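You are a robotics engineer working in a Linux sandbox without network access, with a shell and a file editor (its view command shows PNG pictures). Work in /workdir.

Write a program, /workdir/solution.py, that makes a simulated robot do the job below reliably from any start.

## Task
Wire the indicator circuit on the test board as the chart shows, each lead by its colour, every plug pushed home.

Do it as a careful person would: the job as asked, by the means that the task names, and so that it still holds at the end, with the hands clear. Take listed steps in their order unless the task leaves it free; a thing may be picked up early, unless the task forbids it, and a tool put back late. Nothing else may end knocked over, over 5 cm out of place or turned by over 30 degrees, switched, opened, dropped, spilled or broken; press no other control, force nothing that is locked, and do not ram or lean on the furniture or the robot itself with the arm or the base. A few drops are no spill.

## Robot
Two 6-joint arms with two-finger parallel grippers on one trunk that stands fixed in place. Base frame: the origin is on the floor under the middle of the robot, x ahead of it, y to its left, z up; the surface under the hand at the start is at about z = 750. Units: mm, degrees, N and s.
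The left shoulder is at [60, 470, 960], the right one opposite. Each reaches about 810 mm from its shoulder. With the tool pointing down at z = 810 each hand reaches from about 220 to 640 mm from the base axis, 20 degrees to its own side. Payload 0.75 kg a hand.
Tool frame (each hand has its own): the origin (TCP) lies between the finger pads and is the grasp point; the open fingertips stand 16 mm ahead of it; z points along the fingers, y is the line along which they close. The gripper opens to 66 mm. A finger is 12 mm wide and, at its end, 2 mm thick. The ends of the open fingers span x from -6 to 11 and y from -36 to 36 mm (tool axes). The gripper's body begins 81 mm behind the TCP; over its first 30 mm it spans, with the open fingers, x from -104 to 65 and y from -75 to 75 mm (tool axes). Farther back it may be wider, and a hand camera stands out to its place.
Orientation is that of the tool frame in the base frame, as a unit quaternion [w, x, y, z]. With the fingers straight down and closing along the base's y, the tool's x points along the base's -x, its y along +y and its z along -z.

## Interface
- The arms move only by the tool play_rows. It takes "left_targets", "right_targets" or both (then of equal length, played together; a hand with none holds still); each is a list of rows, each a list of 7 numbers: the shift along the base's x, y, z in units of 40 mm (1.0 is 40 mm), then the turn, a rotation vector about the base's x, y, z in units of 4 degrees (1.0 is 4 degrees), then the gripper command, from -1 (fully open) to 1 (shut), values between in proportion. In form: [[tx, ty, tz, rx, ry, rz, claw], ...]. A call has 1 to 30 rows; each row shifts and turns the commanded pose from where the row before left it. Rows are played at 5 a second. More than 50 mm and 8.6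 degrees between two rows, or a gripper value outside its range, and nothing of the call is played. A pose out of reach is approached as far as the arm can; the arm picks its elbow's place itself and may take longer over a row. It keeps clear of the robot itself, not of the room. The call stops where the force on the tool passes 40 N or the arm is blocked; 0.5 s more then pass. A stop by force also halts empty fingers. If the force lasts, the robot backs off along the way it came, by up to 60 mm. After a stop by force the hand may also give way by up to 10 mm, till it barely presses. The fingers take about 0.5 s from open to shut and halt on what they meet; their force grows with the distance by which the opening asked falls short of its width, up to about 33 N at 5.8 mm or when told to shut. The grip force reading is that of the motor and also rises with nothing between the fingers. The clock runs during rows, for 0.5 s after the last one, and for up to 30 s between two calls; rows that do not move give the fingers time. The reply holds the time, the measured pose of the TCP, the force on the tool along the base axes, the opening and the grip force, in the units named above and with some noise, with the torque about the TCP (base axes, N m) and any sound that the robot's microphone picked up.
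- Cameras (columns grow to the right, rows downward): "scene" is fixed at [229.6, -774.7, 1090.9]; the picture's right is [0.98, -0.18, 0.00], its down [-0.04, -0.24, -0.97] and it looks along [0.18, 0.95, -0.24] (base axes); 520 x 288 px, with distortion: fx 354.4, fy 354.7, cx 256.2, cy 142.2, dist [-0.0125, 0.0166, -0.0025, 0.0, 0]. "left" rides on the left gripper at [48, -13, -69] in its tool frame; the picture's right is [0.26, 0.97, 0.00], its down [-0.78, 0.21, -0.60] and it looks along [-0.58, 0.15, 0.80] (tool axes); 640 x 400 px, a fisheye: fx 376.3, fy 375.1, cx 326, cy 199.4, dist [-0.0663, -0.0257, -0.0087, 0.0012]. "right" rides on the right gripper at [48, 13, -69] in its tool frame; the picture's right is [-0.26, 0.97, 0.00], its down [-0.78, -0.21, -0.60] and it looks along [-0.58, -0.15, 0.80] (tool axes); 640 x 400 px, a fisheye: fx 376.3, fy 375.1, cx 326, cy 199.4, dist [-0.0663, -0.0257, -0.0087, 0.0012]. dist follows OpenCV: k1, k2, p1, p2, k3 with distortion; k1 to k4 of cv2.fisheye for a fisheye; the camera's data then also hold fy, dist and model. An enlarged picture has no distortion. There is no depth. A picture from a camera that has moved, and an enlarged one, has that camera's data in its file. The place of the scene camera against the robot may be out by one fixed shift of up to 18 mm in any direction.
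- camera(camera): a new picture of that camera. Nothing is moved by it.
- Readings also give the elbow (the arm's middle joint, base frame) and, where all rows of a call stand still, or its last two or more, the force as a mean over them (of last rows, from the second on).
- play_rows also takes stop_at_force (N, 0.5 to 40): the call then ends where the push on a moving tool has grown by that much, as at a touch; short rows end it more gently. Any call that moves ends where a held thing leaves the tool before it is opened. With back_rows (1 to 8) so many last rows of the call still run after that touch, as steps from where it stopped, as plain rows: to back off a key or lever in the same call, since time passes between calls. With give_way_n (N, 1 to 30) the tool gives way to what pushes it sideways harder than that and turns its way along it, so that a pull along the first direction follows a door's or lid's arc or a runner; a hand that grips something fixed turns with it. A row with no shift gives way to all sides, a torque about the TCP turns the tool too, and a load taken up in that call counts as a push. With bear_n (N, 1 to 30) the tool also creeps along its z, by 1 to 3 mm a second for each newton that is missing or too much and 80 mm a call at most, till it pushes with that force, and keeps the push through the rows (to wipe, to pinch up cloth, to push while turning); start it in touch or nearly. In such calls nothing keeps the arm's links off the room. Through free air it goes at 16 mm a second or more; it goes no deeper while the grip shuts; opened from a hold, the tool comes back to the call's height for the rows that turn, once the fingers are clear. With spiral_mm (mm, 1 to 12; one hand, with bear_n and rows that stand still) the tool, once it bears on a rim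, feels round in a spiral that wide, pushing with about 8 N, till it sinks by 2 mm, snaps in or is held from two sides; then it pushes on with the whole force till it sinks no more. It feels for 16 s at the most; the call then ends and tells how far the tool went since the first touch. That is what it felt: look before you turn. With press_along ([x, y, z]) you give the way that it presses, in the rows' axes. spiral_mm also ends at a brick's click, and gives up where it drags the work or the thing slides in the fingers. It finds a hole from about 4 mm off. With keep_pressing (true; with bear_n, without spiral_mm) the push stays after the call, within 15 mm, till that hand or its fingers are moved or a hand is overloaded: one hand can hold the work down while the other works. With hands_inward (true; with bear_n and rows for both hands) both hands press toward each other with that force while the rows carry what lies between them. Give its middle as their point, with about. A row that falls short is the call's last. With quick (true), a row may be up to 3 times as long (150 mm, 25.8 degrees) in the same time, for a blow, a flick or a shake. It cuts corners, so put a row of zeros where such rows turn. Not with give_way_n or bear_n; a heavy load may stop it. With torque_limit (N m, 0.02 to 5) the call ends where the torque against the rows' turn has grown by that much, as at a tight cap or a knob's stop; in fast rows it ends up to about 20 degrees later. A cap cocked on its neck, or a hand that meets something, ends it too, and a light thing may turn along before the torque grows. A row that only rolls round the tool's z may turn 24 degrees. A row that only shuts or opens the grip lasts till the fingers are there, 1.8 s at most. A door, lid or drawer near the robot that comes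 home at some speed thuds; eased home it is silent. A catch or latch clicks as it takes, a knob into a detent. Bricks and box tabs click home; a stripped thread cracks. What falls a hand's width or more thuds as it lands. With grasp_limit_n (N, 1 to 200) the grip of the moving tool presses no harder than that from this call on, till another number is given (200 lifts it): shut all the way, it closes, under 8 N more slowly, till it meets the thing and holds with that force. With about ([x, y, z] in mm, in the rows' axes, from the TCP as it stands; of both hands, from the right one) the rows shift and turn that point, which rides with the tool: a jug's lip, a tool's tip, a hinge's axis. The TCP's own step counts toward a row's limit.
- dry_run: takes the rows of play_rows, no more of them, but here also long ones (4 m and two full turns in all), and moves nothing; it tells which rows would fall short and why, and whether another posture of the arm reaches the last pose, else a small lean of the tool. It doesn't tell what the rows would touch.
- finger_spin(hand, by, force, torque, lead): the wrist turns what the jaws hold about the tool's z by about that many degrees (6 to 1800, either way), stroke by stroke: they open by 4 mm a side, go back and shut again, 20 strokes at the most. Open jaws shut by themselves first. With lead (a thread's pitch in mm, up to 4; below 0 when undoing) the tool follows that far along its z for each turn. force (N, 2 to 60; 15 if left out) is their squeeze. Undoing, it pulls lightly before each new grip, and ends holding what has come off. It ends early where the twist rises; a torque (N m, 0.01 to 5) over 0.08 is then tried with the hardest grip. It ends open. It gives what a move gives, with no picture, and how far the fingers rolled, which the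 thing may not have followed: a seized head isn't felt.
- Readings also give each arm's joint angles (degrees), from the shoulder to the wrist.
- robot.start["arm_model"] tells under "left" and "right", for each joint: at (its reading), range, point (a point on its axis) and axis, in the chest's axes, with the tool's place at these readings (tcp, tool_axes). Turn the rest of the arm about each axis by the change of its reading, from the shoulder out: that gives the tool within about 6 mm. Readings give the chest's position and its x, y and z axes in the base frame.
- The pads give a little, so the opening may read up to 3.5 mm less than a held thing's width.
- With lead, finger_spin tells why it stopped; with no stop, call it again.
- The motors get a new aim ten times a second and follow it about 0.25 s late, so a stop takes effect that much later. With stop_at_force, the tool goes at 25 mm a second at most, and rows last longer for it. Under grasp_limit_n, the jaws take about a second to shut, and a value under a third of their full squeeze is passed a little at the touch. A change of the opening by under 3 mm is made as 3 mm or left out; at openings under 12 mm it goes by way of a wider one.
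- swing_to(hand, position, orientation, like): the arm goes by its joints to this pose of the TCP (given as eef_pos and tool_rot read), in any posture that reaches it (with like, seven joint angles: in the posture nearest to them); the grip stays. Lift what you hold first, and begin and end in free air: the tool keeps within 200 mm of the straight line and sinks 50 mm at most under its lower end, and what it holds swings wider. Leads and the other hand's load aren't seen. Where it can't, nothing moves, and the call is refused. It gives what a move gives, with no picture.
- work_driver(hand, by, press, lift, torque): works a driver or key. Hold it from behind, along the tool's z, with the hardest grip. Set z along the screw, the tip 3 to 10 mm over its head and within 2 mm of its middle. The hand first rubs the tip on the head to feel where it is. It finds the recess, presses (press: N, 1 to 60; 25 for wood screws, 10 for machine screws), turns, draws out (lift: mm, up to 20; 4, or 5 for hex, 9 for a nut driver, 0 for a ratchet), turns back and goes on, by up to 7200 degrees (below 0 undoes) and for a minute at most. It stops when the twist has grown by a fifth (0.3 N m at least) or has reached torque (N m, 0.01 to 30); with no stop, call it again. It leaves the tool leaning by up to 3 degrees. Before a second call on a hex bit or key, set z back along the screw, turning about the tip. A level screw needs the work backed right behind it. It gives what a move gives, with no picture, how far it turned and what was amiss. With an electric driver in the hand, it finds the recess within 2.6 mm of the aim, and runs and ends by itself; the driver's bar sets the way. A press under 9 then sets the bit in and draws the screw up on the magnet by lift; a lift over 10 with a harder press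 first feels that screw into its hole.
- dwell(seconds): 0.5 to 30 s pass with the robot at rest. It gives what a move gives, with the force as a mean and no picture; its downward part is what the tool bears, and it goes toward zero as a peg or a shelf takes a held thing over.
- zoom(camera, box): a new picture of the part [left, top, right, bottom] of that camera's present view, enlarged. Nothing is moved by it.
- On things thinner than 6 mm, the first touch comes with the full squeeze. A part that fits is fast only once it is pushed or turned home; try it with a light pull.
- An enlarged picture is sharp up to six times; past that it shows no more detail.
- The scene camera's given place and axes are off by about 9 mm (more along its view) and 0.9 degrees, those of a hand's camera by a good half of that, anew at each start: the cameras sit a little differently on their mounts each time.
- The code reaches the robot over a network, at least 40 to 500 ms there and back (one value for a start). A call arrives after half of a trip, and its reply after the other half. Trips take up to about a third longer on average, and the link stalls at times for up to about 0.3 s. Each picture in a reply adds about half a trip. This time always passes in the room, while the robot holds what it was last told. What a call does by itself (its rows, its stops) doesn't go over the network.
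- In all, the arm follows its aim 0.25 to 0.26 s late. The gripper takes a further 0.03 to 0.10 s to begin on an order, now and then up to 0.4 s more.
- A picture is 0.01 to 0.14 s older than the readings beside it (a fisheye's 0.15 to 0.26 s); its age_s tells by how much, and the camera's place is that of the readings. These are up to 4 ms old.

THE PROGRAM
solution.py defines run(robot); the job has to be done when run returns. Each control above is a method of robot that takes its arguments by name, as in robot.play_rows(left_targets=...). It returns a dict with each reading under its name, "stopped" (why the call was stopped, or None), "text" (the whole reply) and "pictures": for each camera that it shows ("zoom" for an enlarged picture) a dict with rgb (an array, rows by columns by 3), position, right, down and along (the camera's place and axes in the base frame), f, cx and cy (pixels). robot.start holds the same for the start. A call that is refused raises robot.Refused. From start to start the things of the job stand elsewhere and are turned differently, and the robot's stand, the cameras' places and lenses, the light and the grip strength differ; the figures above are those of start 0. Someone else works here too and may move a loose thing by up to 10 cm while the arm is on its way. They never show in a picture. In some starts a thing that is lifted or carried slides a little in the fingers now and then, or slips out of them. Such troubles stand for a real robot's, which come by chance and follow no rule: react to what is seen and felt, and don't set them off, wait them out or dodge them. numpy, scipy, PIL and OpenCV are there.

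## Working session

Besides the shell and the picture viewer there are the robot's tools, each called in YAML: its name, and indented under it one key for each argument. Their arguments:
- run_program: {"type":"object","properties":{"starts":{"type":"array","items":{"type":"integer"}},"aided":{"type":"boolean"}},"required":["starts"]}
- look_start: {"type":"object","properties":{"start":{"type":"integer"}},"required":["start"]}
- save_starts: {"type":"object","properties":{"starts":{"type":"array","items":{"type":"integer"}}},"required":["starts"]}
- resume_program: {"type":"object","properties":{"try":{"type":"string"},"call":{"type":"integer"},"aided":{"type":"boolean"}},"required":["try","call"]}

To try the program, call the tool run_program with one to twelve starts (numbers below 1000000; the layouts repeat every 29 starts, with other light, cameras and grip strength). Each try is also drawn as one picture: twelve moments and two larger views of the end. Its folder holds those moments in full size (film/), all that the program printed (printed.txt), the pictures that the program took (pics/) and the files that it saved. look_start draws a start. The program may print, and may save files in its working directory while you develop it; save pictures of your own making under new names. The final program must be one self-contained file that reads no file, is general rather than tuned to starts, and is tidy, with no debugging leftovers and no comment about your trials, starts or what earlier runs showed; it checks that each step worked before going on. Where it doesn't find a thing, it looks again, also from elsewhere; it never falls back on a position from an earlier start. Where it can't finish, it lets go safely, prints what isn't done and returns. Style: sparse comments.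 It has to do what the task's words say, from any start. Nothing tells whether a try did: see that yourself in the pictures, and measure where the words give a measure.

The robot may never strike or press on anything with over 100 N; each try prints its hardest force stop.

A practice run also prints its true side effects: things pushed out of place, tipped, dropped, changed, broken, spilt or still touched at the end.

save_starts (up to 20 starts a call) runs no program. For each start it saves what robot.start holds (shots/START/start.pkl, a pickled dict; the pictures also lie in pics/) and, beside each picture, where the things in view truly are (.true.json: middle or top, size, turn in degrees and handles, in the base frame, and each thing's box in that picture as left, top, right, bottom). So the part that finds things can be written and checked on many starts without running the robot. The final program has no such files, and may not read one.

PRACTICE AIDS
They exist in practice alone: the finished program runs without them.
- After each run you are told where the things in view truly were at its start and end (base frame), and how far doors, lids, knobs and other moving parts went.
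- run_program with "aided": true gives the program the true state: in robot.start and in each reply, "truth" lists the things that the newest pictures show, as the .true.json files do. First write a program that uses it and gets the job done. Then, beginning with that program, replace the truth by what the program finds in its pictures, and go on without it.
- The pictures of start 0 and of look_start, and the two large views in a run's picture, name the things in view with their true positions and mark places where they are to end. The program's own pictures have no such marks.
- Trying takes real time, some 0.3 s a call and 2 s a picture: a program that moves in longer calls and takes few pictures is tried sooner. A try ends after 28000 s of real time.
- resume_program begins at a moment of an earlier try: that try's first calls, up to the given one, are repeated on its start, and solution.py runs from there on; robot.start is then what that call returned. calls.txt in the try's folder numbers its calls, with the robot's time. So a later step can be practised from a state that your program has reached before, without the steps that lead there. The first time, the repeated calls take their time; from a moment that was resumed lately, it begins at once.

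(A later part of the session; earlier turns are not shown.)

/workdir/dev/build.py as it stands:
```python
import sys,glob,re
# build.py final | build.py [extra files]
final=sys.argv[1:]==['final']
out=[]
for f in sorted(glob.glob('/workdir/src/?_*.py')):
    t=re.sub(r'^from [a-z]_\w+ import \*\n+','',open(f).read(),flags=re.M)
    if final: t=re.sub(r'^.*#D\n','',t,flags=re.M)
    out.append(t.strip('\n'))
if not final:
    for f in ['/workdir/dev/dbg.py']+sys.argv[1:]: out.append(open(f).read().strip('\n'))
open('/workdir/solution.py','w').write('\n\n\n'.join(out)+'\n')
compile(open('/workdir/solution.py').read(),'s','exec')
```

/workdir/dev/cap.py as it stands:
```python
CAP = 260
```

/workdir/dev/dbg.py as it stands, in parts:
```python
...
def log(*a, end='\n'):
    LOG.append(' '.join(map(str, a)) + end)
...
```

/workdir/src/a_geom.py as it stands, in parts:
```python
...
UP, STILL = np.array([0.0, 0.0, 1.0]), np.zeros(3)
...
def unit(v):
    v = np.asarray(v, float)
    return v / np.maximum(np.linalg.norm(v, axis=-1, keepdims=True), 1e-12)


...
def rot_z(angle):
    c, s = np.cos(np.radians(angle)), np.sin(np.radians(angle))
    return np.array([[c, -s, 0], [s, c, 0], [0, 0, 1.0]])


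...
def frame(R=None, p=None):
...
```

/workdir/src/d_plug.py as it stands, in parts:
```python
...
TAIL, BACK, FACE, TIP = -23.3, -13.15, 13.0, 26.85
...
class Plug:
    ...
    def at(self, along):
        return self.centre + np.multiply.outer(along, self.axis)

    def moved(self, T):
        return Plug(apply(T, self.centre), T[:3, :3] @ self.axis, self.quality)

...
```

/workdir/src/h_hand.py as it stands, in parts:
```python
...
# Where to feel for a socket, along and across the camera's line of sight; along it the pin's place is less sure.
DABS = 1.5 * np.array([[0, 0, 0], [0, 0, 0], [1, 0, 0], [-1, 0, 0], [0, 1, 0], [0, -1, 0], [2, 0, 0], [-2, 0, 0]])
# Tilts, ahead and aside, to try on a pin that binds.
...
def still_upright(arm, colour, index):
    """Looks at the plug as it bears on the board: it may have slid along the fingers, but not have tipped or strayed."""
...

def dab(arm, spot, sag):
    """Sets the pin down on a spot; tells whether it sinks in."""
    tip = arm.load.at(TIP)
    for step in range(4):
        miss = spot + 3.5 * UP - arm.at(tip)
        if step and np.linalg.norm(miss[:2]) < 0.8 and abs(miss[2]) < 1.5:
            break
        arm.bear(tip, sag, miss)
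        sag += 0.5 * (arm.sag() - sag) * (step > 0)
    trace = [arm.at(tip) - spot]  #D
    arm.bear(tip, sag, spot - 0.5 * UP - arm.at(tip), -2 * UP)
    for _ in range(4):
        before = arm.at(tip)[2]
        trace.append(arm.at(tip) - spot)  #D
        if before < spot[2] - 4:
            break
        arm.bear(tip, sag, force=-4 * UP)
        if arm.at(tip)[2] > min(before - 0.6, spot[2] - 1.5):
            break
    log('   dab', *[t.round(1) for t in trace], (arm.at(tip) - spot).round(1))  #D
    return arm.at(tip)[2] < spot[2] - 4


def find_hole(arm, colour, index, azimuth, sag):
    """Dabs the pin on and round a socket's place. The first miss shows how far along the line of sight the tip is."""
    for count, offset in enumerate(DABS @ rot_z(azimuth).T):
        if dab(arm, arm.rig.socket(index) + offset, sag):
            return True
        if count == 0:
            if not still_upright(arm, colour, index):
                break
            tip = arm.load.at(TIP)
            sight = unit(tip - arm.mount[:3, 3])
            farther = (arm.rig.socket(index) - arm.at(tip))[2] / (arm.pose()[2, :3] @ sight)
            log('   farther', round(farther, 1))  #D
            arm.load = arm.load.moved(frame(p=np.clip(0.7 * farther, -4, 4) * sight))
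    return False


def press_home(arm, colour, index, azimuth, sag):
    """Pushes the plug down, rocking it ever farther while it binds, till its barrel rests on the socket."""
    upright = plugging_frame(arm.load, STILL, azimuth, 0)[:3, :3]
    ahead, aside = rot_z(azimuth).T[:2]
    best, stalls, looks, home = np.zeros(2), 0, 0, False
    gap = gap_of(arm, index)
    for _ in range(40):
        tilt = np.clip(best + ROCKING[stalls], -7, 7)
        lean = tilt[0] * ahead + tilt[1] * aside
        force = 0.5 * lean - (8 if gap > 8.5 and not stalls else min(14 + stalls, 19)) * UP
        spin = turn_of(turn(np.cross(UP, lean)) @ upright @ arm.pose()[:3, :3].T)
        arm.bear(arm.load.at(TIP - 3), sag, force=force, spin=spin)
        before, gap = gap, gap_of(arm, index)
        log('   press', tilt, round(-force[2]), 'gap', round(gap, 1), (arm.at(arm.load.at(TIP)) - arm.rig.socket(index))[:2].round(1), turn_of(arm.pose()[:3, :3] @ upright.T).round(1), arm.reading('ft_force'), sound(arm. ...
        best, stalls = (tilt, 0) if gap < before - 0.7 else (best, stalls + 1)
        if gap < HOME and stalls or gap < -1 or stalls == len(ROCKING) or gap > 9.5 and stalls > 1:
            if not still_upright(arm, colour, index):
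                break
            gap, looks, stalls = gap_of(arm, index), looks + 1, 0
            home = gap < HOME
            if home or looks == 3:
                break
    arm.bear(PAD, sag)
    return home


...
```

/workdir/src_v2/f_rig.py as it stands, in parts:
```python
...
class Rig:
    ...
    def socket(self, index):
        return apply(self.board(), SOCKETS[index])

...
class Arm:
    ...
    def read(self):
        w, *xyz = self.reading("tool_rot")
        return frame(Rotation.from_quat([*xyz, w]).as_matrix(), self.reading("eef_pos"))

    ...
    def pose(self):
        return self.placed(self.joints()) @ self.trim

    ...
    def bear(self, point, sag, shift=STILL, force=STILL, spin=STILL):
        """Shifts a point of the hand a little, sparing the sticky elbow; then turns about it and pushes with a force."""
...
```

```bash
cd /workdir && for s in 4 5 7; do echo "--- $s"; grep -vE '^(close|seen|   free)' runs/031_start$s/log.txt | cut -c1-150 | head -120; done
```

```text
--- 4
plugs blue [([441.0, -247.0, 751.0], -86, 1.0), ([422.0, 106.0, 755.0], 92, 1.0)]
== blue [ 441. -247.  751.] -86 7 right 2.4 30
grasp Grasp(cost=0.0, lean=38, skew=0)
touch [9.9 9.2 7.1 5.  5.  5.  4.9] [-4.0, -3.5, 12.9]
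down [ 0.18 -1.55  0.88]
held 17 11.0 [-1.3 -2.2 35.6] 0.9 49
19 c53 tip [-67.1  -6.1  19.7] mid [-67.9  -6.2] load [ 2.4 -0.3 12.4] 54.0 0.81 389/449 ([454, -228, 837], 3)
21 c56 tip [-2.2  0.8 10.6] mid [-2.2  0.5] load [ 2.5 -0.3 12.4] 54.2 0.91 220/235 ([520, -221, 828], 1)
   dab [-0.1 -0.4  2.8] [-0.   0.4 -1.5] [-0.1  0.4 -2.3] [-0.   0.5 -2.8]
   read gap 11.0
23 c63 tip [-0.2  0.1 -2.8] mid [-0.1 -0.2] load [ 2.5 -0.3 12.4] 54.2 0.94 230/265 ([523, -222, 815], 1)
   farther -7.0
   dab [ 0.7 -2.   4.5] [ 1.7 -0.6  1.8] [ 2.4 -0.3  1.6]
   dab [ 1.8 -1.2  6. ] [ 1.4 -0.4  1.5] [ 1.4 -0.3  1.4]
   dab [ 0.1 -0.4  2.6] [-0.2  0.3  0.5] [-0.3  0.4  0.5]
   dab [-0.4  2.3  4.8] [0.3 2.  1.8] [0.6 2.  1.8]
   dab [0.3 0.2 3.4] [ 1.6 -0.1  1.7] [ 1.6 -0.2  1.7]
   dab [ 1.6 -2.   4.8] [ 1.9 -0.7  1.3] [ 2.1 -0.4  1.2]
   dab [-0.8  1.3  3.4] [0.4 0.9 0. ] [ 0.1  0.7 -1.4]
!! again 103
25 c107 tip [-45.7 -10.7  15.9] mid [-45.  -10.3] load [ 2.5 -0.3 12.3] 55.4 0.91 323/368 ([477, -232, 833], 1)
27 c110 tip [-1.6  2.  12.7] mid [-1.6  2. ] load [ 2.5 -0.3 12.3] 55.4 0.93 174/208 ([521, -220, 830], 1)
   dab [-0.   0.1  3. ] [-0.1 -0.5 -1.1] [-0.  -0.1 -1.4]
   read gap 12.5
29 c117 tip [-0.1 -0.1 -1.6] mid [-0.2  0. ] load [ 2.5 -0.3 12.3] 55.3 0.91 215/259 ([522, -222, 816], 1)
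   farther -4.0
   dab [0.7 0.1 3.7] [ 1.  -0.4  1.2] [ 1.  -0.3  1.1]
   dab [-0.4 -0.4  2.3] [1.  0.6 1.2] [1.  0.6 1.2]
   dab [ 1.2 -1.3  3.5] [ 1.1 -1.4  1.2] [ 0.6 -1.8  1.2]
   dab [-0.9 -0.9  2.9] [0.3 1.  1.3] [0.4 1.  1.3]
   dab [-1.   0.9  3.5] [-0.5  1.4  1.1] [-0.8  1.3  1. ]
   dab [-0.3  0.6  2.7] [-0.4  0.2  1.2] [-0.4  0.1  1.2]
   dab [ 0.4 -0.9  4.6] [-0.1  0.   0.4] [-0.2  0.1  0.4]
!! again 156
31 c160 tip [-46.5 -10.1  16.5] mid [-46.3 -10. ] load [ 2.4 -0.3 12.3] 55.4 0.91 322/378 ([476, -232, 834], 1)
33 c163 tip [-2.   3.  11.4] mid [-2.1  2.9] load [ 2.4 -0.3 12.4] 55.4 0.95 173/222 ([521, -219, 829], 1)
   dab [ 0.6 -0.1  2.9] [-0.1  0.2 -2.1] [ 0.1  0.6 -4.2] [ 0.1  0.6 -4.2]
   press [0. 0.] 8 gap 5.9 [0.3 0.4] [ 0.3  0.1 -0.1] [0.7, -2.3, 6.0] 
   press [0. 0.] 14 gap 1.3 [-0.5  0.3] [ 0.3  0.3 -0.1] [4.5, 3.1, 10.8] 
   press [0. 0.] 14 gap -0.2 [-0.2  0.5] [ 0.7  0.3 -0.4] [3.8, 2.2, 17.6] 
   press [0. 0.] 14 gap -0.3 [-0.   0.5] [ 0.6  0.  -0.5] [-0.9, -0.9, 20.2] 
   read gap -0.3
35 c173 tip [ -0.8   0.  -13.5] mid [-0.7 -0.3] load [ 2.4 -0.3 12.3] 55.5 0.9 202/254 ([522, -222, 804], 2)
stands 37 blue [-0.2  0.5  1.1] 1.0 (array([ 523., -222.,  804.]), 1)
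plugs blue [([431.0, 56.0, 757.0], 106, 1.0)]
== blue [431.  56. 757.] 106 2 right 0.8 182
grasp Grasp(cost=0.591715976331361, lean=38, skew=-10)
touch [11.2  8.2  8.6  8.1  6.7  6.2  6.   5.2  4.4  3.9  3.9] [-3.2, -5.5, 9.9]
down [1.42 0.07 0.06]
held 43 10.7 [-3.4 -2.1 36.4] 0.98 205
45 c209 tip [-61.  -16.8  14.8] mid [-59.9 -17.1] load [ 4.2 -0.2 13.4] 56.0 0.85 476/527 ([463, 34, 832], 1)
47 c212 tip [-4.8  1.6 15.9] mid [-4.6  1.4] load [ 4.3 -0.2 13.5] 56.1 0.85 206/229 ([519, 52, 833], 3)
49 c215 tip [ 0.3 -0.6  8.8] mid [ 0.3 -0.5] load [ 4.2 -0.3 13.5] 56.1 0.85 250/276 ([524, 50, 826], 3)
   dab [ 0.5 -0.8  2.7] [ 1.2 -1.2  0.6] [ 1.4 -0.9  0.6]
   read gap 14.5
51 c223 tip [ 1.1 -0.8  0.4] mid [ 1.  -0.9] load [ 4.3 -0.1 13.5] 56.1 0.76 283/316 ([524, 49, 818], 3)
   farther 1.0
   dab [ 0.6 -1.8  0.6] [1.  1.  2.3] [ 0.1  0.6 -0.6]
   dab [-1.6  1.2  3.2] [-1.2  1.9  2. ] [-1.6  2.6  1.2]
   dab [0.3 0.5 5.1] [ 0.4 -0.2  1.2] [-0.2 -0.7 -0.6]
   dab [0.6 0.1 4.6] [0.7 0.1 2. ] [-0.9 -1.4 -2.1] [-1.2 -1.6 -2.7] [-1.2 -1.5 -3. ]
   dab [-0.4 -0.5  1.8] [ 0.2 -0.8  0.8] [-0.5 -0.8 -0.1]
   dab [ 0.1 -0.7  4.2] [-0.2 -0.4  1.3] [-0.8 -0.4 -0.1]
!! cap
--- 5
plugs red [([453.0, 191.0, 754.0], 90, 1.0), ([456.0, -164.0, 752.0], -88, 0.94)]
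== red [ 456. -164.  752.] -88 4 right 4.5 30
!! red a red plug has turned out of reach 33
plugs red [([452.0, 192.0, 753.0], 91, 1.0), ([456.0, -161.0, 750.0], -89, 1.0)]
== red [ 456. -161.  750.] -89 4 right 12.3 42
grasp Grasp(cost=3.5, lean=10, skew=0)
touch [10.8 10.   9.5  8.3  8.   7.6  7.5] [-2.3, -3.1, 10.5]
down [ 0.64 -0.11  3.64]
held 20 11.1 [-1.8 -2.9  4.8] 0.8 65
== regrip red [ 422. -186.  756.] -95 65
touch [20.2 18.4 17.7 14.7 12.3 11.  10.1 10.1 10. ] [-2.1, -4.5, 12.4]
   lean 21 [2.3 3.2 4.2]
   lean 38 [3.3 4.3 5.1]
touch [9.2 7.5 7.2 7.4 7.3] [-1.1, -2.5, 7.6]
down [ 0.56 -0.55  3.25]
held 24 11.1 [-1.1 -3.4 37.6] 0.84 91
26 c95 tip [-74.1  -8.9  14.6] mid [-73.8  -9.1] load [ 1.3 -0.3 13.6] 52.9 0.76 519/630 ([449, -71, 832], 1)
28 c98 tip [-1.  -0.8 11.2] mid [-1.1 -1. ] load [ 1.4 -0.2 13.6] 52.7 0.72 262/314 ([522, -63, 829], 1)
   dab [ 0.3 -0.5  3.3] [-0.1  0.5 -1.5] [-0.3 -0.1 -2.6] [-0.4 -0.  -3. ]
   read gap 10.9
30 c104 tip [-0.2  0.3 -2.9] mid [-0.4 -0.2] load [ 1.3 -0.2 13.6] 52.7 0.65 271/356 ([522, -62, 815], 2)
   farther -7.2
   dab [-1.3  0.6  1.1] [ 2.6 -0.9  2.2] [ 4.1 -1.3  2. ]
   dab [ 3.1 -2.7  4. ] [ 2.7 -2.4  1.9] [ 2.7 -2.6  1.9]
   dab [ 1.2 -0.1  5.2] [-0.6  1.1  2.2] [-1.6  0.3  0.9]
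   dab [-1.   2.5  5. ] [-0.9  1.5  2.2] [-0.9  1.5  2.1]
   dab [-0.   0.5  5. ] [1.  1.4 3.5] [1.  1.3 2.2]
   dab [-0.5 -0.1  2. ] [0.9 0.4 2.1] [0.9 0.4 2. ]
   dab [ 1.2 -0.7  4.9] [ 0.3 -0.   1.3] [ 0.2 -0.1  1.4]
!! again 142
32 c146 tip [-47.3  -8.6  15.6] mid [-45.8  -8.9] load [ 1.9 -0.1 13. ] 55.8 0.61 410/546 ([478, -71, 833], 1)
34 c149 tip [-1.9  1.4 14.9] mid [-1.9  1.6] load [ 1.8 -0.2 13. ] 55.8 0.84 238/283 ([522, -60, 833], 2)
   dab [-0.6  0.3  2.8] [-0.   0.4 -0.5] [-0.7 -0.2 -3.5] [-0.7 -0.3 -3.9]
   read gap 9.9
36 c155 tip [-1.3  0.2 -2.5] mid [-1.4  0.3] load [ 0.3 -0.2 11.9] 55.8 0.47 298/361 ([522, -62, 813], 2)
   farther -7.3
   dab [-2.4  1.3 -0.3] [-1.2  1.5  0.3] [-1.2  1.4  0.1]
   dab [ 5.3 -4.3  5.9] [ 4.8 -5.1  3. ] [ 4.8 -5.   2.9]
   dab [ 0.5 -1.6  4. ] [0.3 0.4 4.3] [-0.7 -0.2  3. ]
   dab [-0.5  1.5  5.5] [-0.1  1.3  2.6] [-0.2  0.9  2.1]
   dab [ 0.3 -0.7  3.8] [1.7 0.4 3.3] [1.9 0.8 3.4]
   dab [-0.2 -0.2  3.8] [1.  0.5 3.2] [1.2 0.4 3.3]
   dab [ 0.9 -0.7  4.4] [-0.1  1.4  3.5] [-0.1  1.1  3.5]
!! again 194
38 c198 tip [-44.8  -7.4  17.8] mid [-41.5  -6.5] load [ 1.6 -0.3 13.6] 63.4 0.71 447/513 ([481, -68, 835], 7)
40 c201 tip [-3.3  0.8 15.2] mid [-3.4  0.9] load [ 1.5 -0.4 13.6] 63.5 0.79 203/242 ([519, -61, 833], 0)
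   dab [-0.4  0.1  3.6] [ 1.  -0.1 -1.7] [ 0.8 -0.2 -4. ] [ 0.8 -0.2 -4. ]
   press [0. 0.] 8 gap 5.4 [ 1.  -0.5] [ 0.5  0.8 -0.2] [-3.9, -6.9, 10.5] 
   press [0. 0.] 14 gap 0.2 [ 0.4 -0.8] [ 0.6  0.8 -0.3] [2.7, 4.3, 16.9] 
   press [0. 0.] 14 gap 0.1 [ 0.6 -0.7] [ 0.9  0.6 -0.6] [-1.9, -4.0, 22.9] 
   read gap 0.1
42 c210 tip [ -0.6  -0.4 -13.9] mid [-0.4 -0.8] load [ 1.3 -0.4 13.5] 63.5 0.68 234/359 ([523, -62, 804], 1)
stands 44 red [-0.2  0.3  0.4] 1.0 (array([523., -62., 804.]), 1)
plugs red [([453.0, 171.0, 750.0], 87, 1.0)]
== red [453. 171. 750.] 87 0 left 0.7 219
grasp Grasp(cost=0.591715976331361, lean=38, skew=-10)
touch [10.9  8.   5.9  5.4  5.3  5.4] [-2.0, 2.2, 9.2]
down [1.01 0.58 1.41]
held 50 11.1 [-2.6 -2.1 37.9] 0.96 237
52 c241 tip [-66.6   5.5  21.3] mid [-66.8   6.3] load [ 3.3  0.5 14. ] 52.0 0.69 384/490 ([456, 169, 839], 2)
54 c244 tip [-3.  -0.1 10.9] mid [-2.9  0. ] load [ 3.4  0.6 14. ] 52.1 0.79 216/287 ([520, 162, 829], 1)
   dab [0.1 0.  3.9] [ 0.2  1.1 -1.9] [ 0.3  1.1 -4.3] [ 0.3  1.1 -4.3]
   press [0. 0.] 8 gap 5.3 [0.  1.2] [0.1 0.3 0.4] [1.2, 0.2, 10.1] 
   press [0. 0.] 14 gap 0.1 [0.3 1.2] [0.1 0.4 0.4] [-1.5, 1.7, 15.8] 
   press [0. 0.] 14 gap -0.2 [0.9 0.9] [-0.3  0.1  0.2] [-3.0, 0.8, 22.2] 
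   read gap -0.2
56 c252 tip [ -0.    0.3 -13.5] mid [0.  0.6] load [ 3.1  0.5 13.8] 52.1 0.78 200/288 ([523, 162, 804], 1)
stands 58 red [ 0.  -0.3 -0. ] 0.81 (array([523., 162., 804.]), 0)
plugs blue [([400.0, -249.0, 753.0], -101, 1.0), ([468.0, 98.0, 758.0], 79, 1.0)]
== blue [ 400. -249.  753.] -101 7 right 32.3 257
!! cap
--- 7
plugs red [([394.0, -100.0, 745.0], -106, 1.0), ([491.0, 238.0, 749.0], 75, 0.88)]
== red [491. 238. 749.] 75 0 left 5.7 32
grasp Grasp(cost=3.0, lean=20, skew=0)
touch [11.2 11.2 10.5  8.3  5.4  5.4  5.4  5.1] [-2.3, 1.1, 12.5]
down [0.11 1.39 1.06]
held 18 11.0 [-1.  -2.2 21.5] 0.84 55
== regrip red [420. 272. 756.] 86 55
touch [19.1 17.1 15.3 12.6 10.5  8.9  8.   7.9  7.9] [-5.1, 2.9, 11.4]
   lean 38 [ 0.2 -1.5  2.8]
touch [6.  5.8 5.7 5.7] [-0.2, -3.5, 9.9]
down [-0.29  0.08  1.75]
held 22 11.0 [-2.6 -2.6 35.8] 0.97 77
24 c81 tip [-72.3   4.1  15.3] mid [-72.2   4.3] load [ 3.2  0.6 14.2] 54.4 0.83 419/498 ([451, 166, 833], 1)
26 c84 tip [ 0.4 -1.6 10.7] mid [ 0.3 -1.2] load [ 3.2  0.6 14.2] 54.3 0.76 206/259 ([522, 161, 829], 1)
   dab [-0.2 -0.5  4. ] [-0.   0.3 -1.3] [ 0.3  0.4 -1.8]
   read gap 12.1
28 c89 tip [-0.3 -0.1 -1.4] mid [-0.2 -0. ] load [ 3.2  0.5 14.2] 54.3 0.6 247/288 ([522, 162, 816], 1)
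   farther -3.7
   dab [0.5 0.9 2.9] [1.  0.2 1.3] [1.  0.2 1.3]
   dab [0.  0.  3.8] [ 0.4 -0.7  1.1] [ 0.8 -1.1  1.1]
   dab [1.4 0.7 4.3] [1.6 2.  1.2] [1.7 1.5 1.2]
   dab [-0.1 -0.6  3.2] [-0.6 -1.1  0.9] [-0.6 -1.2  0.8]
   dab [0.1 0.8 2.9] [ 1.2 -0.1  1.6] [ 1.  -0.6  1.2]
   dab [-0.9 -0.5  3.4] [ 0.6 -0.3  0.9] [ 0.7 -0.4  0.9]
   dab [0.6 1.5 4.5] [ 0.4 -0.5 -0.4] [ 0.4 -0.7 -0.7]
!! again 126
30 c130 tip [-46.    9.1  17.3] mid [-44.8   9.2] load [ 3.   0.7 14.8] 56.8 0.63 338/404 ([477, 171, 835], 1)
32 c133 tip [-3.1 -4.  12.6] mid [-3. -4.] load [ 3.   0.6 14.7] 56.8 0.87 221/270 ([519, 158, 830], 4)
34 c136 tip [ 0.6 -1.5  8.2] mid [ 0.6 -1.3] load [ 3.   0.6 14.7] 56.8 0.71 230/267 ([522, 161, 826], 3)
   dab [2.4 1.5 4.3] [-0.1  0.6 -1.9] [-0.1  0.1 -3. ] [-0.1  0.1 -3.9] [-0.1  0.1 -4.1]
   press [0. 0.] 8 gap 6.8 [0.2 0.2] [-0.3  0.2  0.1] [1.8, -1.3, 6.8] 
   press [0. 0.] 14 gap 5.5 [0.2 0.2] [-0.6  0.2  0.6] [1.6, -1.4, 17.3] 
   press [0. 0.] 14 gap 5.3 [0.2 0.4] [-0.5  0.1  0.4] [5.1, -1.5, 14.6] 
   press [2. 0.] 15 gap -0.3 [-0.4  0.6] [-0.2  2.5  0.6] [1.5, -0.3, 11.7] 
   press [2. 0.] 14 gap -0.4 [-0.1  0.4] [-0.6  2.1  0.5] [4.8, -1.5, 17.5] 
   read gap -0.4
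36 c151 tip [ -1.9   0.3 -13.5] mid [-0.9  0.7] load [ 2.9  0.7 14.6] 56.8 0.75 199/268 ([522, 162, 804], 2)
stands 38 red [-0.1  0.6  0.2] 0.84 (array([523., 162., 804.]), 1)
plugs red [([394.0, -102.0, 745.0], -100, 1.0)]
== red [ 394. -102.  745.] -100 4 left 0.2 161
grasp Grasp(cost=0.0, lean=38, skew=0)
touch [ 9.8 10.9 10.5  6.7  6.1  6.1  6.1] [-3.0, 6.6, 7.7]
down [ 2.23 -0.04  2.1 ]
held 44 10.7 [-2.4 -3.  37.6] 0.97 185
46 c189 tip [-62.7  19.6  14.6] mid [-62.9  19.5] load [ 3.4  0.5 12.3] 50.8 0.77 529/574 ([461, -43, 832], 1)
48 c192 tip [-5.9 -3.2 13. ] mid [-5.8 -3. ] load [ 3.7  0.4 12.6] 50.7 0.84 325/365 ([518, -65, 831], 0)
50 c195 tip [-0.2 -1.1  9. ] mid [-0.4 -1.2] load [ 3.5  0.4 12.4] 50.6 0.74 299/352 ([524, -63, 826], 1)
   dab [ 0.6 -0.4  3.5] [ 0.2  0.2 -0.7] [-0.9  0.3 -3.7] [-0.6  0.3 -6.6] [-0.6  0.3 -6.6]
   press [0. 0.] 14 gap 0.3 [-1.4  0.4] [-1.1  1.   0.3] [10.7, -15.7, 13.3] 
   press [0. 0.] 14 gap 0.2 [-1.3  0.1] [-1.4  1.2  0.7] [-0.4, 1.3, 18.7] 
   read gap 0.2
52 c204 tip [ -2.   -0.2 -13.5] mid [-1.5  0.6] load [ 3.7  0.3 12.6] 50.6 0.82 314/370 ([523, -61, 804], 2)
stands 54 red [0.1 0.5 0.1] 0.68 (array([523., -62., 804.]), 1)
plugs blue [([439.0, -122.0, 755.0], -74, 1.0), ([339.0, 217.0, 757.0], 107, 1.0)]
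== blue [ 439. -122.  755.] -74 7 right 3.4 209
grasp Grasp(cost=0.591715976331361, lean=38, skew=10)
touch [11.2  8.4  5.6  5.1  5.1  5.2] [-12.3, -16.7, 11.9]
down [ 0.16 -0.68  1.23]
held 59 10.9 [-2.  -3.2 36.7] 0.85 228
61 c233 tip [-68.6  -8.1  20.8] mid [-69.   -8.2] load [ 2.3 -0.2 13.6] 53.0 0.82 370/425 ([454, -230, 838], 2)
63 c236 tip [-1.2  1.5  9.8] mid [-1.1  1.1] load [ 2.3 -0.2 13.6] 53.0 0.82 196/223 ([521, -221, 828], 1)
   dab [-0.1 -0.1  2.9] [ 0.  -0.3 -1.2] [ 0.  -0.1 -1.7]
   read gap 12.1
65 c242 tip [ 0.1 -0.1 -2. ] mid [-0. -0.] load [ 2.3 -0.2 13.6] 53.1 0.78 217/252 ([522, -222, 816], 1)
   farther -4.9
   dab [ 1.5 -0.9  4.5] [ 1.8 -1.9  1.5] [ 1.9 -1.8  1.5]
   dab [-0.2 -0.2  3.9] [ 0.8 -0.5  1.4] [ 0.6 -0.4  1.4]
   dab [-0.3 -0.1  3.1] [ 0.2 -0.2  0.8] [-0.5 -0.2  0.2]
!! cap
```

```bash
cd /workdir && python3 - <<'E'
s=open('src/h_hand.py').read()
a=s.index('def dab('); b=s.index('def press_home(')
s=s[:a]+'''def dab(arm, spot, sag):
    """Sets the pin down on a spot and pushes harder as long as it gives; tells whether it sinks in."""
    tip = arm.load.at(TIP)
    for step in range(4):
        miss = spot + 3.5 * UP - arm.at(tip)
        if step and np.linalg.norm(miss[:2]) < 0.8 and abs(miss[2]) < 1.5:
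            break
        arm.bear(tip, sag, miss)
        if step and arm.at(tip)[2] > spot[2] + 2:
            sag = (sag + arm.sag()) / 2
    trace = [arm.at(tip) - spot]  #D
    arm.bear(tip, sag, spot - 0.5 * UP - arm.at(tip), -2 * UP)
    depth = spot[2] - arm.at(tip)[2]
    for force in (5, 7, 9, 11):
        trace.append(arm.at(tip) - spot)  #D
        arm.bear(tip, sag, force=-force * UP)
        before, depth = depth, spot[2] - arm.at(tip)[2]
        if depth > 4 or depth < min(before + 0.6, 0.8):
            break
    log('   dab', *[t.round(1) for t in trace], (arm.at(tip) - spot).round(1))  #D
    return depth > 4


def find_hole(arm, colour, index, azimuth, sag):
    """Dabs the pin on and round a socket's place. The first miss shows how far along the line of sight the tip is."""
    for count, offset in enumerate(DABS @ rot_z(azimuth).T):
        if dab(arm, arm.rig.socket(index) + offset, sag):
            return True
        if count % 4 == 0 and not still_upright(arm, colour, index):
            break
        if count == 0:
            tip = arm.load.at(TIP)
            sight = unit(tip - arm.mount[:3, 3])
            farther = (arm.rig.socket(index) - arm.at(tip))[2] / (arm.pose()[2, :3] @ sight)
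            log('   farther', round(farther, 1))  #D
            arm.load = arm.load.moved(frame(p=np.clip(0.6 * farther, -2.5, 2.5) * sight))
    return False


'''+s[b:]
s=s.replace("DABS = 1.5 * np.array([[0, 0, 0], [0, 0, 0], [1, 0, 0], [-1, 0, 0], [0, 1, 0], [0, -1, 0], [2, 0, 0], [-2, 0, 0]])","DABS = 1.6 * np.array([[0, 0, 0], [0, 0, 0], [1, 0, 0], [-1, 0, 0], [0, 1, 0], [0, -1, 0], [2, 0, 0], [-2, 0, 0]])")
s=s.replace("force = 0.5 * lean - (8 if gap > 8.5 and not stalls else min(14 + stalls, 19)) * UP","force = 0.5 * lean - (10 if gap > 8.5 and not stalls else min(14 + stalls, 19)) * UP")
s=s.replace(" or gap > 9.5 and stalls > 1:",":")
open('src/h_hand.py','w').write(s)
E
echo "CAP = 900" > dev/cap.py && python3 dev/build.py dev/cap.py
```

```text
(no output)
```

run_program:
  starts: [1,2,4,5,7,10,15,16,19,22,24,27]
  aided: true

```text
start 1: the program ran to its end; ended at 1489 s after 894 calls; force stops 0; side effects: none; picture: runs/032_start1/film.png
truly, at the start (base frame, mm): red lead middle [390.0, 57.0, 753.0]; red plug middle [377.0, 237.0, 756.0], turned 11.0 degrees; red plug middle [373.0, -121.0, 756.0], turned -8.0 degrees; yellow lead middle [343.0, 132.0, 753.0]; yellow plug middle [368.0, 311.0, 756.0], turned -5.0 degrees; yellow plug middle [290.0, -39.0, 756.0], turned -22.0 degrees; blue lead middle [441.0, -25.0, 753.0]; blue plug middle [416.0, 153.0, 756.0], turned 11.0 degrees; blue plug middle [436.0, -205.0, 756.0], turned -6.0 degrees; green lead middle [331.0, -25.0, 754.0]; green plug middle [301.0, 154.0, 756.0], turned 5.0 degrees; green plug middle [289.0, -204.0, 756.0], turned -3.0 degrees
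truly, at the end (base frame, mm): red lead middle [527.0, 113.0, 878.0]; red plug middle [523.0, 212.0, 804.0], turned 32.0 degrees; red plug middle [523.0, -12.0, 804.0], turned -6.0 degrees; yellow lead middle [505.0, -79.0, 832.0]; yellow plug middle [523.0, -60.0, 804.0], turned -19.0 degrees; yellow plug middle [523.0, -124.0, 804.0], turned 4.0 degrees; blue lead middle [529.0, -37.0, 868.0]; blue plug middle [523.0, 100.0, 804.0], turned -6.0 degrees; blue plug middle [523.0, -172.0, 804.0], turned -49.0 degrees; green lead middle [467.0, 31.0, 791.0]; green plug middle [363.0, 137.0, 756.0], turned -111.0 degrees; green plug middle [523.0, 52.0, 804.0], turned -36.0 degrees
Not done: green in socket 2 (counted from the left)
seated 7 troubles 10 relays 0 regrips 9 calls 894

start 2: the program ran to its end; ended at 786 s after 497 calls; force stops 0; side effects: none; picture: runs/032_start2/film.png
truly, at the start (base frame, mm): red lead middle [462.0, 187.0, 753.0]; red plug middle [481.0, 375.0, 756.0], turned -9.0 degrees; red plug middle [400.0, 26.0, 756.0], turned -20.0 degrees; yellow lead middle [276.0, 63.0, 753.0]; yellow plug middle [266.0, 242.0, 756.0], turned 6.0 degrees; yellow plug middle [257.0, -116.0, 756.0], turned -9.0 degrees; blue lead middle [398.0, 96.0, 753.0]; blue plug middle [379.0, 275.0, 756.0], turned 9.0 degrees; blue plug middle [387.0, -83.0, 756.0], turned -7.0 degrees; green lead middle [350.0, 131.0, 753.0]; green plug middle [335.0, 309.0, 756.0], turned 9.0 degrees; green plug middle [336.0, -49.0, 756.0], turned -7.0 degrees
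truly, at the end (base frame, mm): red lead middle [537.0, 133.0, 882.0]; red plug middle [523.0, 262.0, 804.0], turned -15.0 degrees; red plug middle [523.0, 38.0, 804.0], turned -20.0 degrees; yellow lead middle [504.0, -62.0, 890.0]; yellow plug middle [523.0, -10.0, 804.0], turned -17.0 degrees; yellow plug middle [523.0, -74.0, 804.0], turned -39.0 degrees; blue lead middle [524.0, 13.0, 869.0]; blue plug middle [523.0, 150.0, 804.0], turned -18.0 degrees; blue plug middle [523.0, -122.0, 804.0], turned -58.0 degrees; green lead middle [517.0, 205.0, 852.0]; green plug middle [523.0, 102.0, 804.0], turned 14.0 degrees; green plug middle [523.0, 214.0, 804.0], turned -4.0 degrees
seated 8 troubles 0 relays 0 regrips 3 calls 497

start 4: the program ran to its end; ended at 974 s after 562 calls; force stops 0; side effects: none; picture: runs/032_start4/film.png
truly, at the start (base frame, mm): red lead middle [401.0, -7.0, 753.0]; red plug middle [386.0, 172.0, 756.0], turned 9.0 degrees; red plug middle [386.0, -186.0, 756.0], turned -7.0 degrees; yellow lead middle [298.0, -75.0, 753.0]; yellow plug middle [288.0, 105.0, 756.0], turned 6.0 degrees; yellow plug middle [292.0, -253.0, 756.0], turned -5.0 degrees; blue lead middle [452.0, -73.0, 753.0]; blue plug middle [429.0, 106.0, 756.0], turned 10.0 degrees; blue plug middle [446.0, -252.0, 756.0], turned -6.0 degrees; green lead middle [323.0, 18.0, 753.0]; green plug middle [288.0, 193.0, 756.0], turned 16.0 degrees; green plug middle [329.0, -162.0, 756.0], turned 0.0 degrees
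truly, at the end (base frame, mm): red lead middle [518.0, 53.0, 883.0]; red plug middle [523.0, 162.0, 804.0], turned 53.0 degrees; red plug middle [523.0, -62.0, 804.0], turned 14.0 degrees; yellow lead middle [523.0, -167.0, 892.0]; yellow plug middle [523.0, -110.0, 804.0], turned 13.0 degrees; yellow plug middle [523.0, -174.0, 804.0], turned -52.0 degrees; blue lead middle [528.0, -81.0, 866.0]; blue plug middle [523.0, 50.0, 804.0], turned 51.0 degrees; blue plug middle [523.0, -222.0, 804.0], turned 15.0 degrees; green lead middle [511.0, 107.0, 838.0]; green plug middle [523.0, 2.0, 804.0], turned 19.0 degrees; green plug middle [523.0, 114.0, 804.0], turned -1.0 degrees
seated 8 troubles 1 relays 0 regrips 2 calls 562

start 5: the program ran to its end; ended at 1627 s after 904 calls; force stops 0; side effects: none; picture: runs/032_start5/film.png
truly, at the start (base frame, mm): red lead middle [454.0, 7.0, 754.0]; red plug middle [453.0, 190.0, 756.0], turned 2.0 degrees; red plug middle [456.0, -168.0, 756.0], turned 0.0 degrees; yellow lead middle [344.0, -8.0, 753.0]; yellow plug middle [374.0, 168.0, 756.0], turned -6.0 degrees; yellow plug middle [287.0, -178.0, 756.0], turned -20.0 degrees; blue lead middle [433.0, -79.0, 753.0]; blue plug middle [469.0, 95.0, 756.0], turned -4.0 degrees; blue plug middle [402.0, -256.0, 756.0], turned -17.0 degrees; green lead middle [342.0, -18.0, 754.0]; green plug middle [299.0, 160.0, 756.0], turned -177.0 degrees; green plug middle [357.0, -197.0, 756.0], turned -177.0 degrees
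truly, at the end (base frame, mm): red lead middle [523.0, 43.0, 825.0]; red plug middle [523.0, 162.0, 804.0], turned -3.0 degrees; red plug middle [523.0, -62.0, 804.0], turned 0.0 degrees; yellow lead middle [517.0, -87.0, 846.0]; yellow plug middle [523.0, -110.0, 804.0], turned -38.0 degrees; yellow plug middle [523.0, -173.0, 804.0], turned -40.0 degrees; blue lead middle [490.0, -14.0, 796.0]; blue plug middle [470.0, 63.0, 762.0], turned -175.0 degrees; blue plug middle [524.0, -34.0, 805.0], turned -156.0 degrees; green lead middle [545.0, 53.0, 841.0]; green plug middle [523.0, 114.0, 804.0], turned -55.0 degrees; green plug middle [523.0, 2.0, 804.0], turned 16.0 degrees
Stopped early: cap.
Not done: blue in socket 3, blue in socket 8 (counted from the left)
seated 6 troubles 9 relays 6 regrips 5 calls 905

start 7: the program ran to its end; ended at 989 s after 584 calls; force stops 0; side effects: none; picture: runs/032_start7/film.png
truly, at the start (base frame, mm): red lead middle [447.0, 65.0, 753.0]; red plug middle [494.0, 240.0, 756.0], turned -9.0 degrees; red plug middle [396.0, -105.0, 756.0], turned -20.0 degrees; yellow lead middle [293.0, 42.0, 753.0]; yellow plug middle [282.0, 222.0, 756.0], turned 6.0 degrees; yellow plug middle [276.0, -136.0, 756.0], turned -9.0 degrees; blue lead middle [406.0, 50.0, 753.0]; blue plug middle [342.0, 218.0, 756.0], turned 24.0 degrees; blue plug middle [442.0, -126.0, 756.0], turned 7.0 degrees; green lead middle [364.0, -67.0, 753.0]; green plug middle [323.0, 107.0, 756.0], turned 16.0 degrees; green plug middle [382.0, -246.0, 756.0], turned 4.0 degrees
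truly, at the end (base frame, mm): red lead middle [534.0, 38.0, 878.0]; red plug middle [523.0, 162.0, 804.0], turned -16.0 degrees; red plug middle [523.0, -62.0, 804.0], turned -72.0 degrees; yellow lead middle [512.0, -117.0, 892.0]; yellow plug middle [523.0, -110.0, 804.0], turned 55.0 degrees; yellow plug middle [523.0, -174.0, 804.0], turned 18.0 degrees; blue lead middle [526.0, -83.0, 867.0]; blue plug middle [523.0, 50.0, 804.0], turned 47.0 degrees; blue plug middle [523.0, -222.0, 804.0], turned 16.0 degrees; green lead middle [519.0, 78.0, 894.0]; green plug middle [523.0, 114.0, 804.0], turned 40.0 degrees; green plug middle [523.0, 2.0, 804.0], turned 15.0 degrees
truly, parts that move: rear wheel turns from 0 (shut) to 360 (open) degrees: 0 at the start, 0 to 0 on the way, 0 at the end
seated 8 troubles 2 relays 0 regrips 3 calls 584

start 10: the program ran to its end; ended at 1106 s after 671 calls; force stops 0; side effects: none; picture: runs/032_start10/film.png
truly, at the start (base frame, mm): red lead middle [435.0, 93.0, 753.0]; red plug middle [453.0, 272.0, 756.0], turned -1.0 degrees; red plug middle [389.0, -81.0, 756.0], turned -17.0 degrees; yellow lead middle [290.0, -12.0, 753.0]; yellow plug middle [285.0, 168.0, 756.0], turned 4.0 degrees; yellow plug middle [265.0, -189.0, 756.0], turned -11.0 degrees; blue lead middle [441.0, 105.0, 753.0]; blue plug middle [392.0, 279.0, 756.0], turned -174.0 degrees; blue plug middle [462.0, -72.0, 756.0], turned -171.0 degrees; green lead middle [362.0, -5.0, 753.0]; green plug middle [355.0, 174.0, 756.0], turned 7.0 degrees; green plug middle [340.0, -183.0, 756.0], turned -10.0 degrees
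truly, at the end (base frame, mm): red lead middle [522.0, 42.0, 884.0]; red plug middle [523.0, 162.0, 804.0], turned -10.0 degrees; red plug middle [523.0, -62.0, 804.0], turned -66.0 degrees; yellow lead middle [514.0, -164.0, 893.0]; yellow plug middle [523.0, -110.0, 804.0], turned 17.0 degrees; yellow plug middle [523.0, -174.0, 804.0], turned -37.0 degrees; blue lead middle [533.0, -79.0, 841.0]; blue plug middle [523.0, -222.0, 804.0], turned 56.0 degrees; blue plug middle [523.0, 50.0, 804.0], turned 0.0 degrees; green lead middle [488.0, 22.0, 866.0]; green plug middle [523.0, 114.0, 804.0], turned -171.0 degrees; green plug middle [523.0, 2.0, 804.0], turned 4.0 degrees
truly, parts that move: rear wheel turns from 0 (shut) to 360 (open) degrees: 0 at the start, 0 to 0 on the way, 0 at the end
seated 8 troubles 4 relays 1 regrips 4 calls 671

start 15: the program ran to its end; ended at 1917 s after 905 calls; force stops 0; side effects: none; picture: runs/032_start15/film.png
truly, at the start (base frame, mm): red lead middle [442.0, -53.0, 753.0]; red plug middle [474.0, 124.0, 756.0], turned -10.0 degrees; red plug middle [385.0, -223.0, 756.0], turned -21.0 degrees; yellow lead middle [283.0, -1.0, 753.0]; yellow plug middle [273.0, 178.0, 756.0], turned 6.0 degrees; yellow plug middle [264.0, -180.0, 756.0], turned -9.0 degrees; blue lead middle [421.0, 1.0, 754.0]; blue plug middle [413.0, 180.0, 756.0], turned 15.0 degrees; blue plug middle [466.0, -174.0, 756.0], turned 5.0 degrees; green lead middle [347.0, -45.0, 753.0]; green plug middle [340.0, 135.0, 756.0], turned 7.0 degrees; green plug middle [325.0, -223.0, 756.0], turned -10.0 degrees
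truly, at the end (base frame, mm): red lead middle [419.0, -100.0, 753.0]; red plug middle [463.0, 79.0, 756.0], turned 10.0 degrees; red plug middle [360.0, -271.0, 756.0], turned -27.0 degrees; yellow lead middle [520.0, -167.0, 892.0]; yellow plug middle [523.0, -110.0, 804.0], turned 2.0 degrees; yellow plug middle [523.0, -174.0, 804.0], turned -26.0 degrees; blue lead middle [416.0, 7.0, 754.0]; blue plug middle [384.0, 188.0, 756.0], turned 28.0 degrees; blue plug middle [466.0, -172.0, 756.0], turned 7.0 degrees; green lead middle [529.0, 79.0, 894.0]; green plug middle [523.0, 114.0, 804.0], turned 12.0 degrees
truly, parts that move: rear wheel turns from 0 (shut) to 360 (open) degrees: 0 at the start, 0 to 0 on the way, 0 at the end
Stopped early: cap.
Not done: red in socket 1, red in socket 5, blue in socket 3, blue in socket 8 (counted from the left)
seated 4 troubles 2 relays 16 regrips 0 calls 906

start 16: the program ran to its end; ended at 944 s after 549 calls; force stops 0; side effects: none; picture: runs/032_start16/film.png
truly, at the start (base frame, mm): red lead middle [400.0, 87.0, 754.0]; red plug middle [360.0, 263.0, 756.0], turned 12.0 degrees; red plug middle [409.0, -92.0, 756.0], turned 6.0 degrees; yellow lead middle [301.0, 4.0, 753.0]; yellow plug middle [289.0, 184.0, 756.0], turned 6.0 degrees; yellow plug middle [283.0, -174.0, 756.0], turned -9.0 degrees; blue lead middle [458.0, 20.0, 753.0]; blue plug middle [446.0, 199.0, 756.0], turned 6.0 degrees; blue plug middle [447.0, -159.0, 756.0], turned -7.0 degrees; green lead middle [381.0, 11.0, 753.0]; green plug middle [417.0, 187.0, 757.0], turned -169.0 degrees; green plug middle [322.0, -160.0, 756.0], turned -45.0 degrees
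truly, at the end (base frame, mm): red lead middle [527.0, 43.0, 883.0]; red plug middle [523.0, 162.0, 804.0], turned -17.0 degrees; red plug middle [523.0, -62.0, 804.0], turned -45.0 degrees; yellow lead middle [527.0, -169.0, 891.0]; yellow plug middle [523.0, -110.0, 804.0], turned 3.0 degrees; yellow plug middle [523.0, -174.0, 804.0], turned -15.0 degrees; blue lead middle [531.0, -84.0, 866.0]; blue plug middle [523.0, 50.0, 804.0], turned -12.0 degrees; blue plug middle [523.0, -222.0, 804.0], turned 25.0 degrees; green lead middle [508.0, 37.0, 885.0]; green plug middle [523.0, 114.0, 804.0], turned -10.0 degrees; green plug middle [523.0, 2.0, 804.0], turned 178.0 degrees
truly, parts that move: rear wheel turns from 0 (shut) to 360 (open) degrees: 0 at the start, 0 to 0 on the way, 0 at the end
seated 8 troubles 0 relays 1 regrips 0 calls 549

start 19: the program ran to its end; ended at 1869 s after 905 calls; force stops 2, the hardest at 51 N; side effects: none; picture: runs/032_start19/film.png
truly, at the start (base frame, mm): red lead middle [367.0, 6.0, 754.0]; red plug middle [355.0, 186.0, 756.0], turned -3.0 degrees; red plug middle [356.0, -172.0, 756.0], turned -5.0 degrees; yellow lead middle [364.0, 50.0, 753.0]; yellow plug middle [409.0, 222.0, 756.0], turned -13.0 degrees; yellow plug middle [290.0, -112.0, 756.0], turned -18.0 degrees; blue lead middle [448.0, 92.0, 753.0]; blue plug middle [473.0, 268.0, 756.0], turned 1.0 degrees; blue plug middle [445.0, -89.0, 756.0], turned 7.0 degrees; green lead middle [434.0, -86.0, 753.0]; green plug middle [466.0, 90.0, 756.0], turned -4.0 degrees; green plug middle [374.0, -256.0, 756.0], turned -22.0 degrees
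truly, at the end (base frame, mm): red lead middle [503.0, 49.0, 835.0]; red plug middle [523.0, 162.0, 804.0], turned -148.0 degrees; red plug middle [523.0, -62.0, 807.0], turned 59.0 degrees; yellow lead middle [437.0, -3.0, 769.0]; yellow plug middle [285.0, 36.0, 758.0], turned 58.0 degrees; yellow plug middle [587.0, -57.0, 772.0], turned 56.0 degrees; blue lead middle [532.0, -84.0, 864.0]; blue plug middle [523.0, 50.0, 804.0], turned -13.0 degrees; blue plug middle [523.0, -222.0, 804.0], turned -103.0 degrees; green lead middle [512.0, 56.0, 815.0]; green plug middle [473.0, 152.0, 756.0], turned 1.0 degrees; green plug middle [523.0, 114.0, 810.0], turned 8.0 degrees
truly, parts that move: rear wheel turns from 0 (shut) to 360 (open) degrees: 0 at the start, -4.6 to 0 on the way, -4.1 at the end
Stopped early: cap.
Not done: yellow in socket 6, yellow in socket 7, green in socket 2, green in socket 4 (counted from the left)
seated 4 troubles 14 relays 5 regrips 3 calls 906

start 22: the program ran to its end; ended at 1102 s after 563 calls; force stops 0; side effects: none; picture: runs/032_start22/film.png
truly, at the start (base frame, mm): red lead middle [452.0, -29.0, 754.0]; red plug middle [512.0, 137.0, 756.0], turned -15.0 degrees; red plug middle [403.0, -204.0, 756.0], turned -27.0 degrees; yellow lead middle [337.0, -91.0, 753.0]; yellow plug middle [364.0, 87.0, 756.0], turned -6.0 degrees; yellow plug middle [281.0, -261.0, 756.0], turned -22.0 degrees; blue lead middle [460.0, -43.0, 753.0]; blue plug middle [470.0, 137.0, 756.0], turned 1.0 degrees; blue plug middle [467.0, -221.0, 756.0], turned -7.0 degrees; green lead middle [390.0, -19.0, 753.0]; green plug middle [407.0, 160.0, 756.0], turned -1.0 degrees; green plug middle [345.0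, -193.0, 756.0], turned -17.0 degrees
truly, at the end (base frame, mm): red lead middle [527.0, -67.0, 882.0]; red plug middle [523.0, 62.0, 804.0], turned -15.0 degrees; red plug middle [523.0, -162.0, 804.0], turned -38.0 degrees; yellow lead middle [492.0, -239.0, 888.0]; yellow plug middle [523.0, -274.0, 804.0], turned -159.0 degrees; yellow plug middle [523.0, -210.0, 804.0], turned 18.0 degrees; blue lead middle [524.0, -186.0, 859.0]; blue plug middle [523.0, -50.0, 804.0], turned 89.0 degrees; blue plug middle [523.0, -322.0, 804.0], turned 19.0 degrees; green lead middle [479.0, -49.0, 856.0]; green plug middle [523.0, 14.0, 804.0], turned -6.0 degrees; green plug middle [523.0, -98.0, 804.0], turned -142.0 degrees; rear wheel middle [646.0, 529.0, 1072.0], turned to 0.0 degrees (shut 0.0, open 360.0)
truly, parts that move: rear wheel turns from 0 (shut) to 360 (open) degrees: 0 at the start, 0 to 0 on the way, 0 at the end
seated 8 troubles 1 relays 1 regrips 2 calls 563

start 24: the program ran to its end; ended at 1161 s after 551 calls; force stops 0; side effects: none; picture: runs/032_start24/film.png
truly, at the start (base frame, mm): red lead middle [377.0, -163.0, 753.0]; red plug middle [361.0, 16.0, 756.0], turned 11.0 degrees; red plug middle [363.0, -342.0, 756.0], turned -7.0 degrees; yellow lead middle [294.0, -131.0, 753.0]; yellow plug middle [285.0, 49.0, 756.0], turned 6.0 degrees; yellow plug middle [274.0, -309.0, 756.0], turned -10.0 degrees; blue lead middle [463.0, -115.0, 753.0]; blue plug middle [454.0, 63.0, 756.0], turned 9.0 degrees; blue plug middle [475.0, -295.0, 756.0], turned -3.0 degrees; green lead middle [340.0, -92.0, 754.0]; green plug middle [366.0, 87.0, 756.0], turned -7.0 degrees; green plug middle [316.0, -267.0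, 756.0], turned -14.0 degrees
truly, at the end (base frame, mm): red lead middle [529.0, -45.0, 885.0]; red plug middle [523.0, 62.0, 804.0], turned 43.0 degrees; red plug middle [523.0, -162.0, 804.0], turned 8.0 degrees; yellow lead middle [530.0, -286.0, 857.0]; yellow plug middle [523.0, -210.0, 804.0], turned 3.0 degrees; yellow plug middle [523.0, -274.0, 804.0], turned -3.0 degrees; blue lead middle [530.0, -182.0, 849.0]; blue plug middle [523.0, -322.0, 804.0], turned 91.0 degrees; blue plug middle [523.0, -50.0, 804.0], turned 15.0 degrees; green lead middle [529.0, -42.0, 901.0]; green plug middle [523.0, 14.0, 804.0], turned 129.0 degrees; green plug middle [523.0, -98.0, 804.0], turned 17.0 degrees; rear wheel middle [646.0, 529.0, 1072.0], turned to 0.0 degrees (shut 0.0, open 360.0)
truly, parts that move: rear wheel turns from 0 (shut) to 360 (open) degrees: 0 at the start, 0 to 0 on the way, 0 at the end
seated 8 troubles 0 relays 2 regrips 1 calls 551

start 27: the program ran to its end; ended at 1729 s after 846 calls; force stops 0; side effects: none; picture: runs/032_start27/film.png
truly, at the start (base frame, mm): red lead middle [465.0, 68.0, 753.0]; red plug middle [476.0, 251.0, 756.0], turned 2.0 degrees; red plug middle [454.0, -106.0, 756.0], turned -6.0 degrees; yellow lead middle [318.0, 60.0, 754.0]; yellow plug middle [262.0, 232.0, 756.0], turned -177.0 degrees; yellow plug middle [364.0, -114.0, 756.0], turned -162.0 degrees; blue lead middle [399.0, 147.0, 753.0]; blue plug middle [342.0, 318.0, 756.0], turned 21.0 degrees; blue plug middle [427.0, -30.0, 756.0], turned 4.0 degrees; green lead middle [324.0, 66.0, 753.0]; green plug middle [318.0, 244.0, 756.0], turned 14.0 degrees; green plug middle [310.0, -113.0, 756.0],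 turned -3.0 degrees
truly, at the end (base frame, mm): red lead middle [506.0, 152.0, 869.0]; red plug middle [523.0, 38.0, 804.0], turned -3.0 degrees; red plug middle [523.0, 262.0, 804.0], turned 161.0 degrees; yellow lead middle [496.0, 7.0, 859.0]; yellow plug middle [523.0, -74.0, 804.0], turned -35.0 degrees; yellow plug middle [523.0, -10.0, 804.0], turned 167.0 degrees; blue lead middle [515.0, 23.0, 853.0]; blue plug middle [523.0, -122.0, 804.0], turned 82.0 degrees; blue plug middle [523.0, 150.0, 804.0], turned 0.0 degrees; green lead middle [500.0, 152.0, 814.0]; green plug middle [523.0, 214.0, 804.0], turned -2.0 degrees; green plug middle [523.0, 102.0, 804.0], turned 35.0 degrees
truly, parts that move: rear wheel turns from 0 (shut) to 360 (open) degrees: 0 at the start, 0 to 0 on the way, 0 at the end
seated 8 troubles 2 relays 4 regrips 3 calls 846
```

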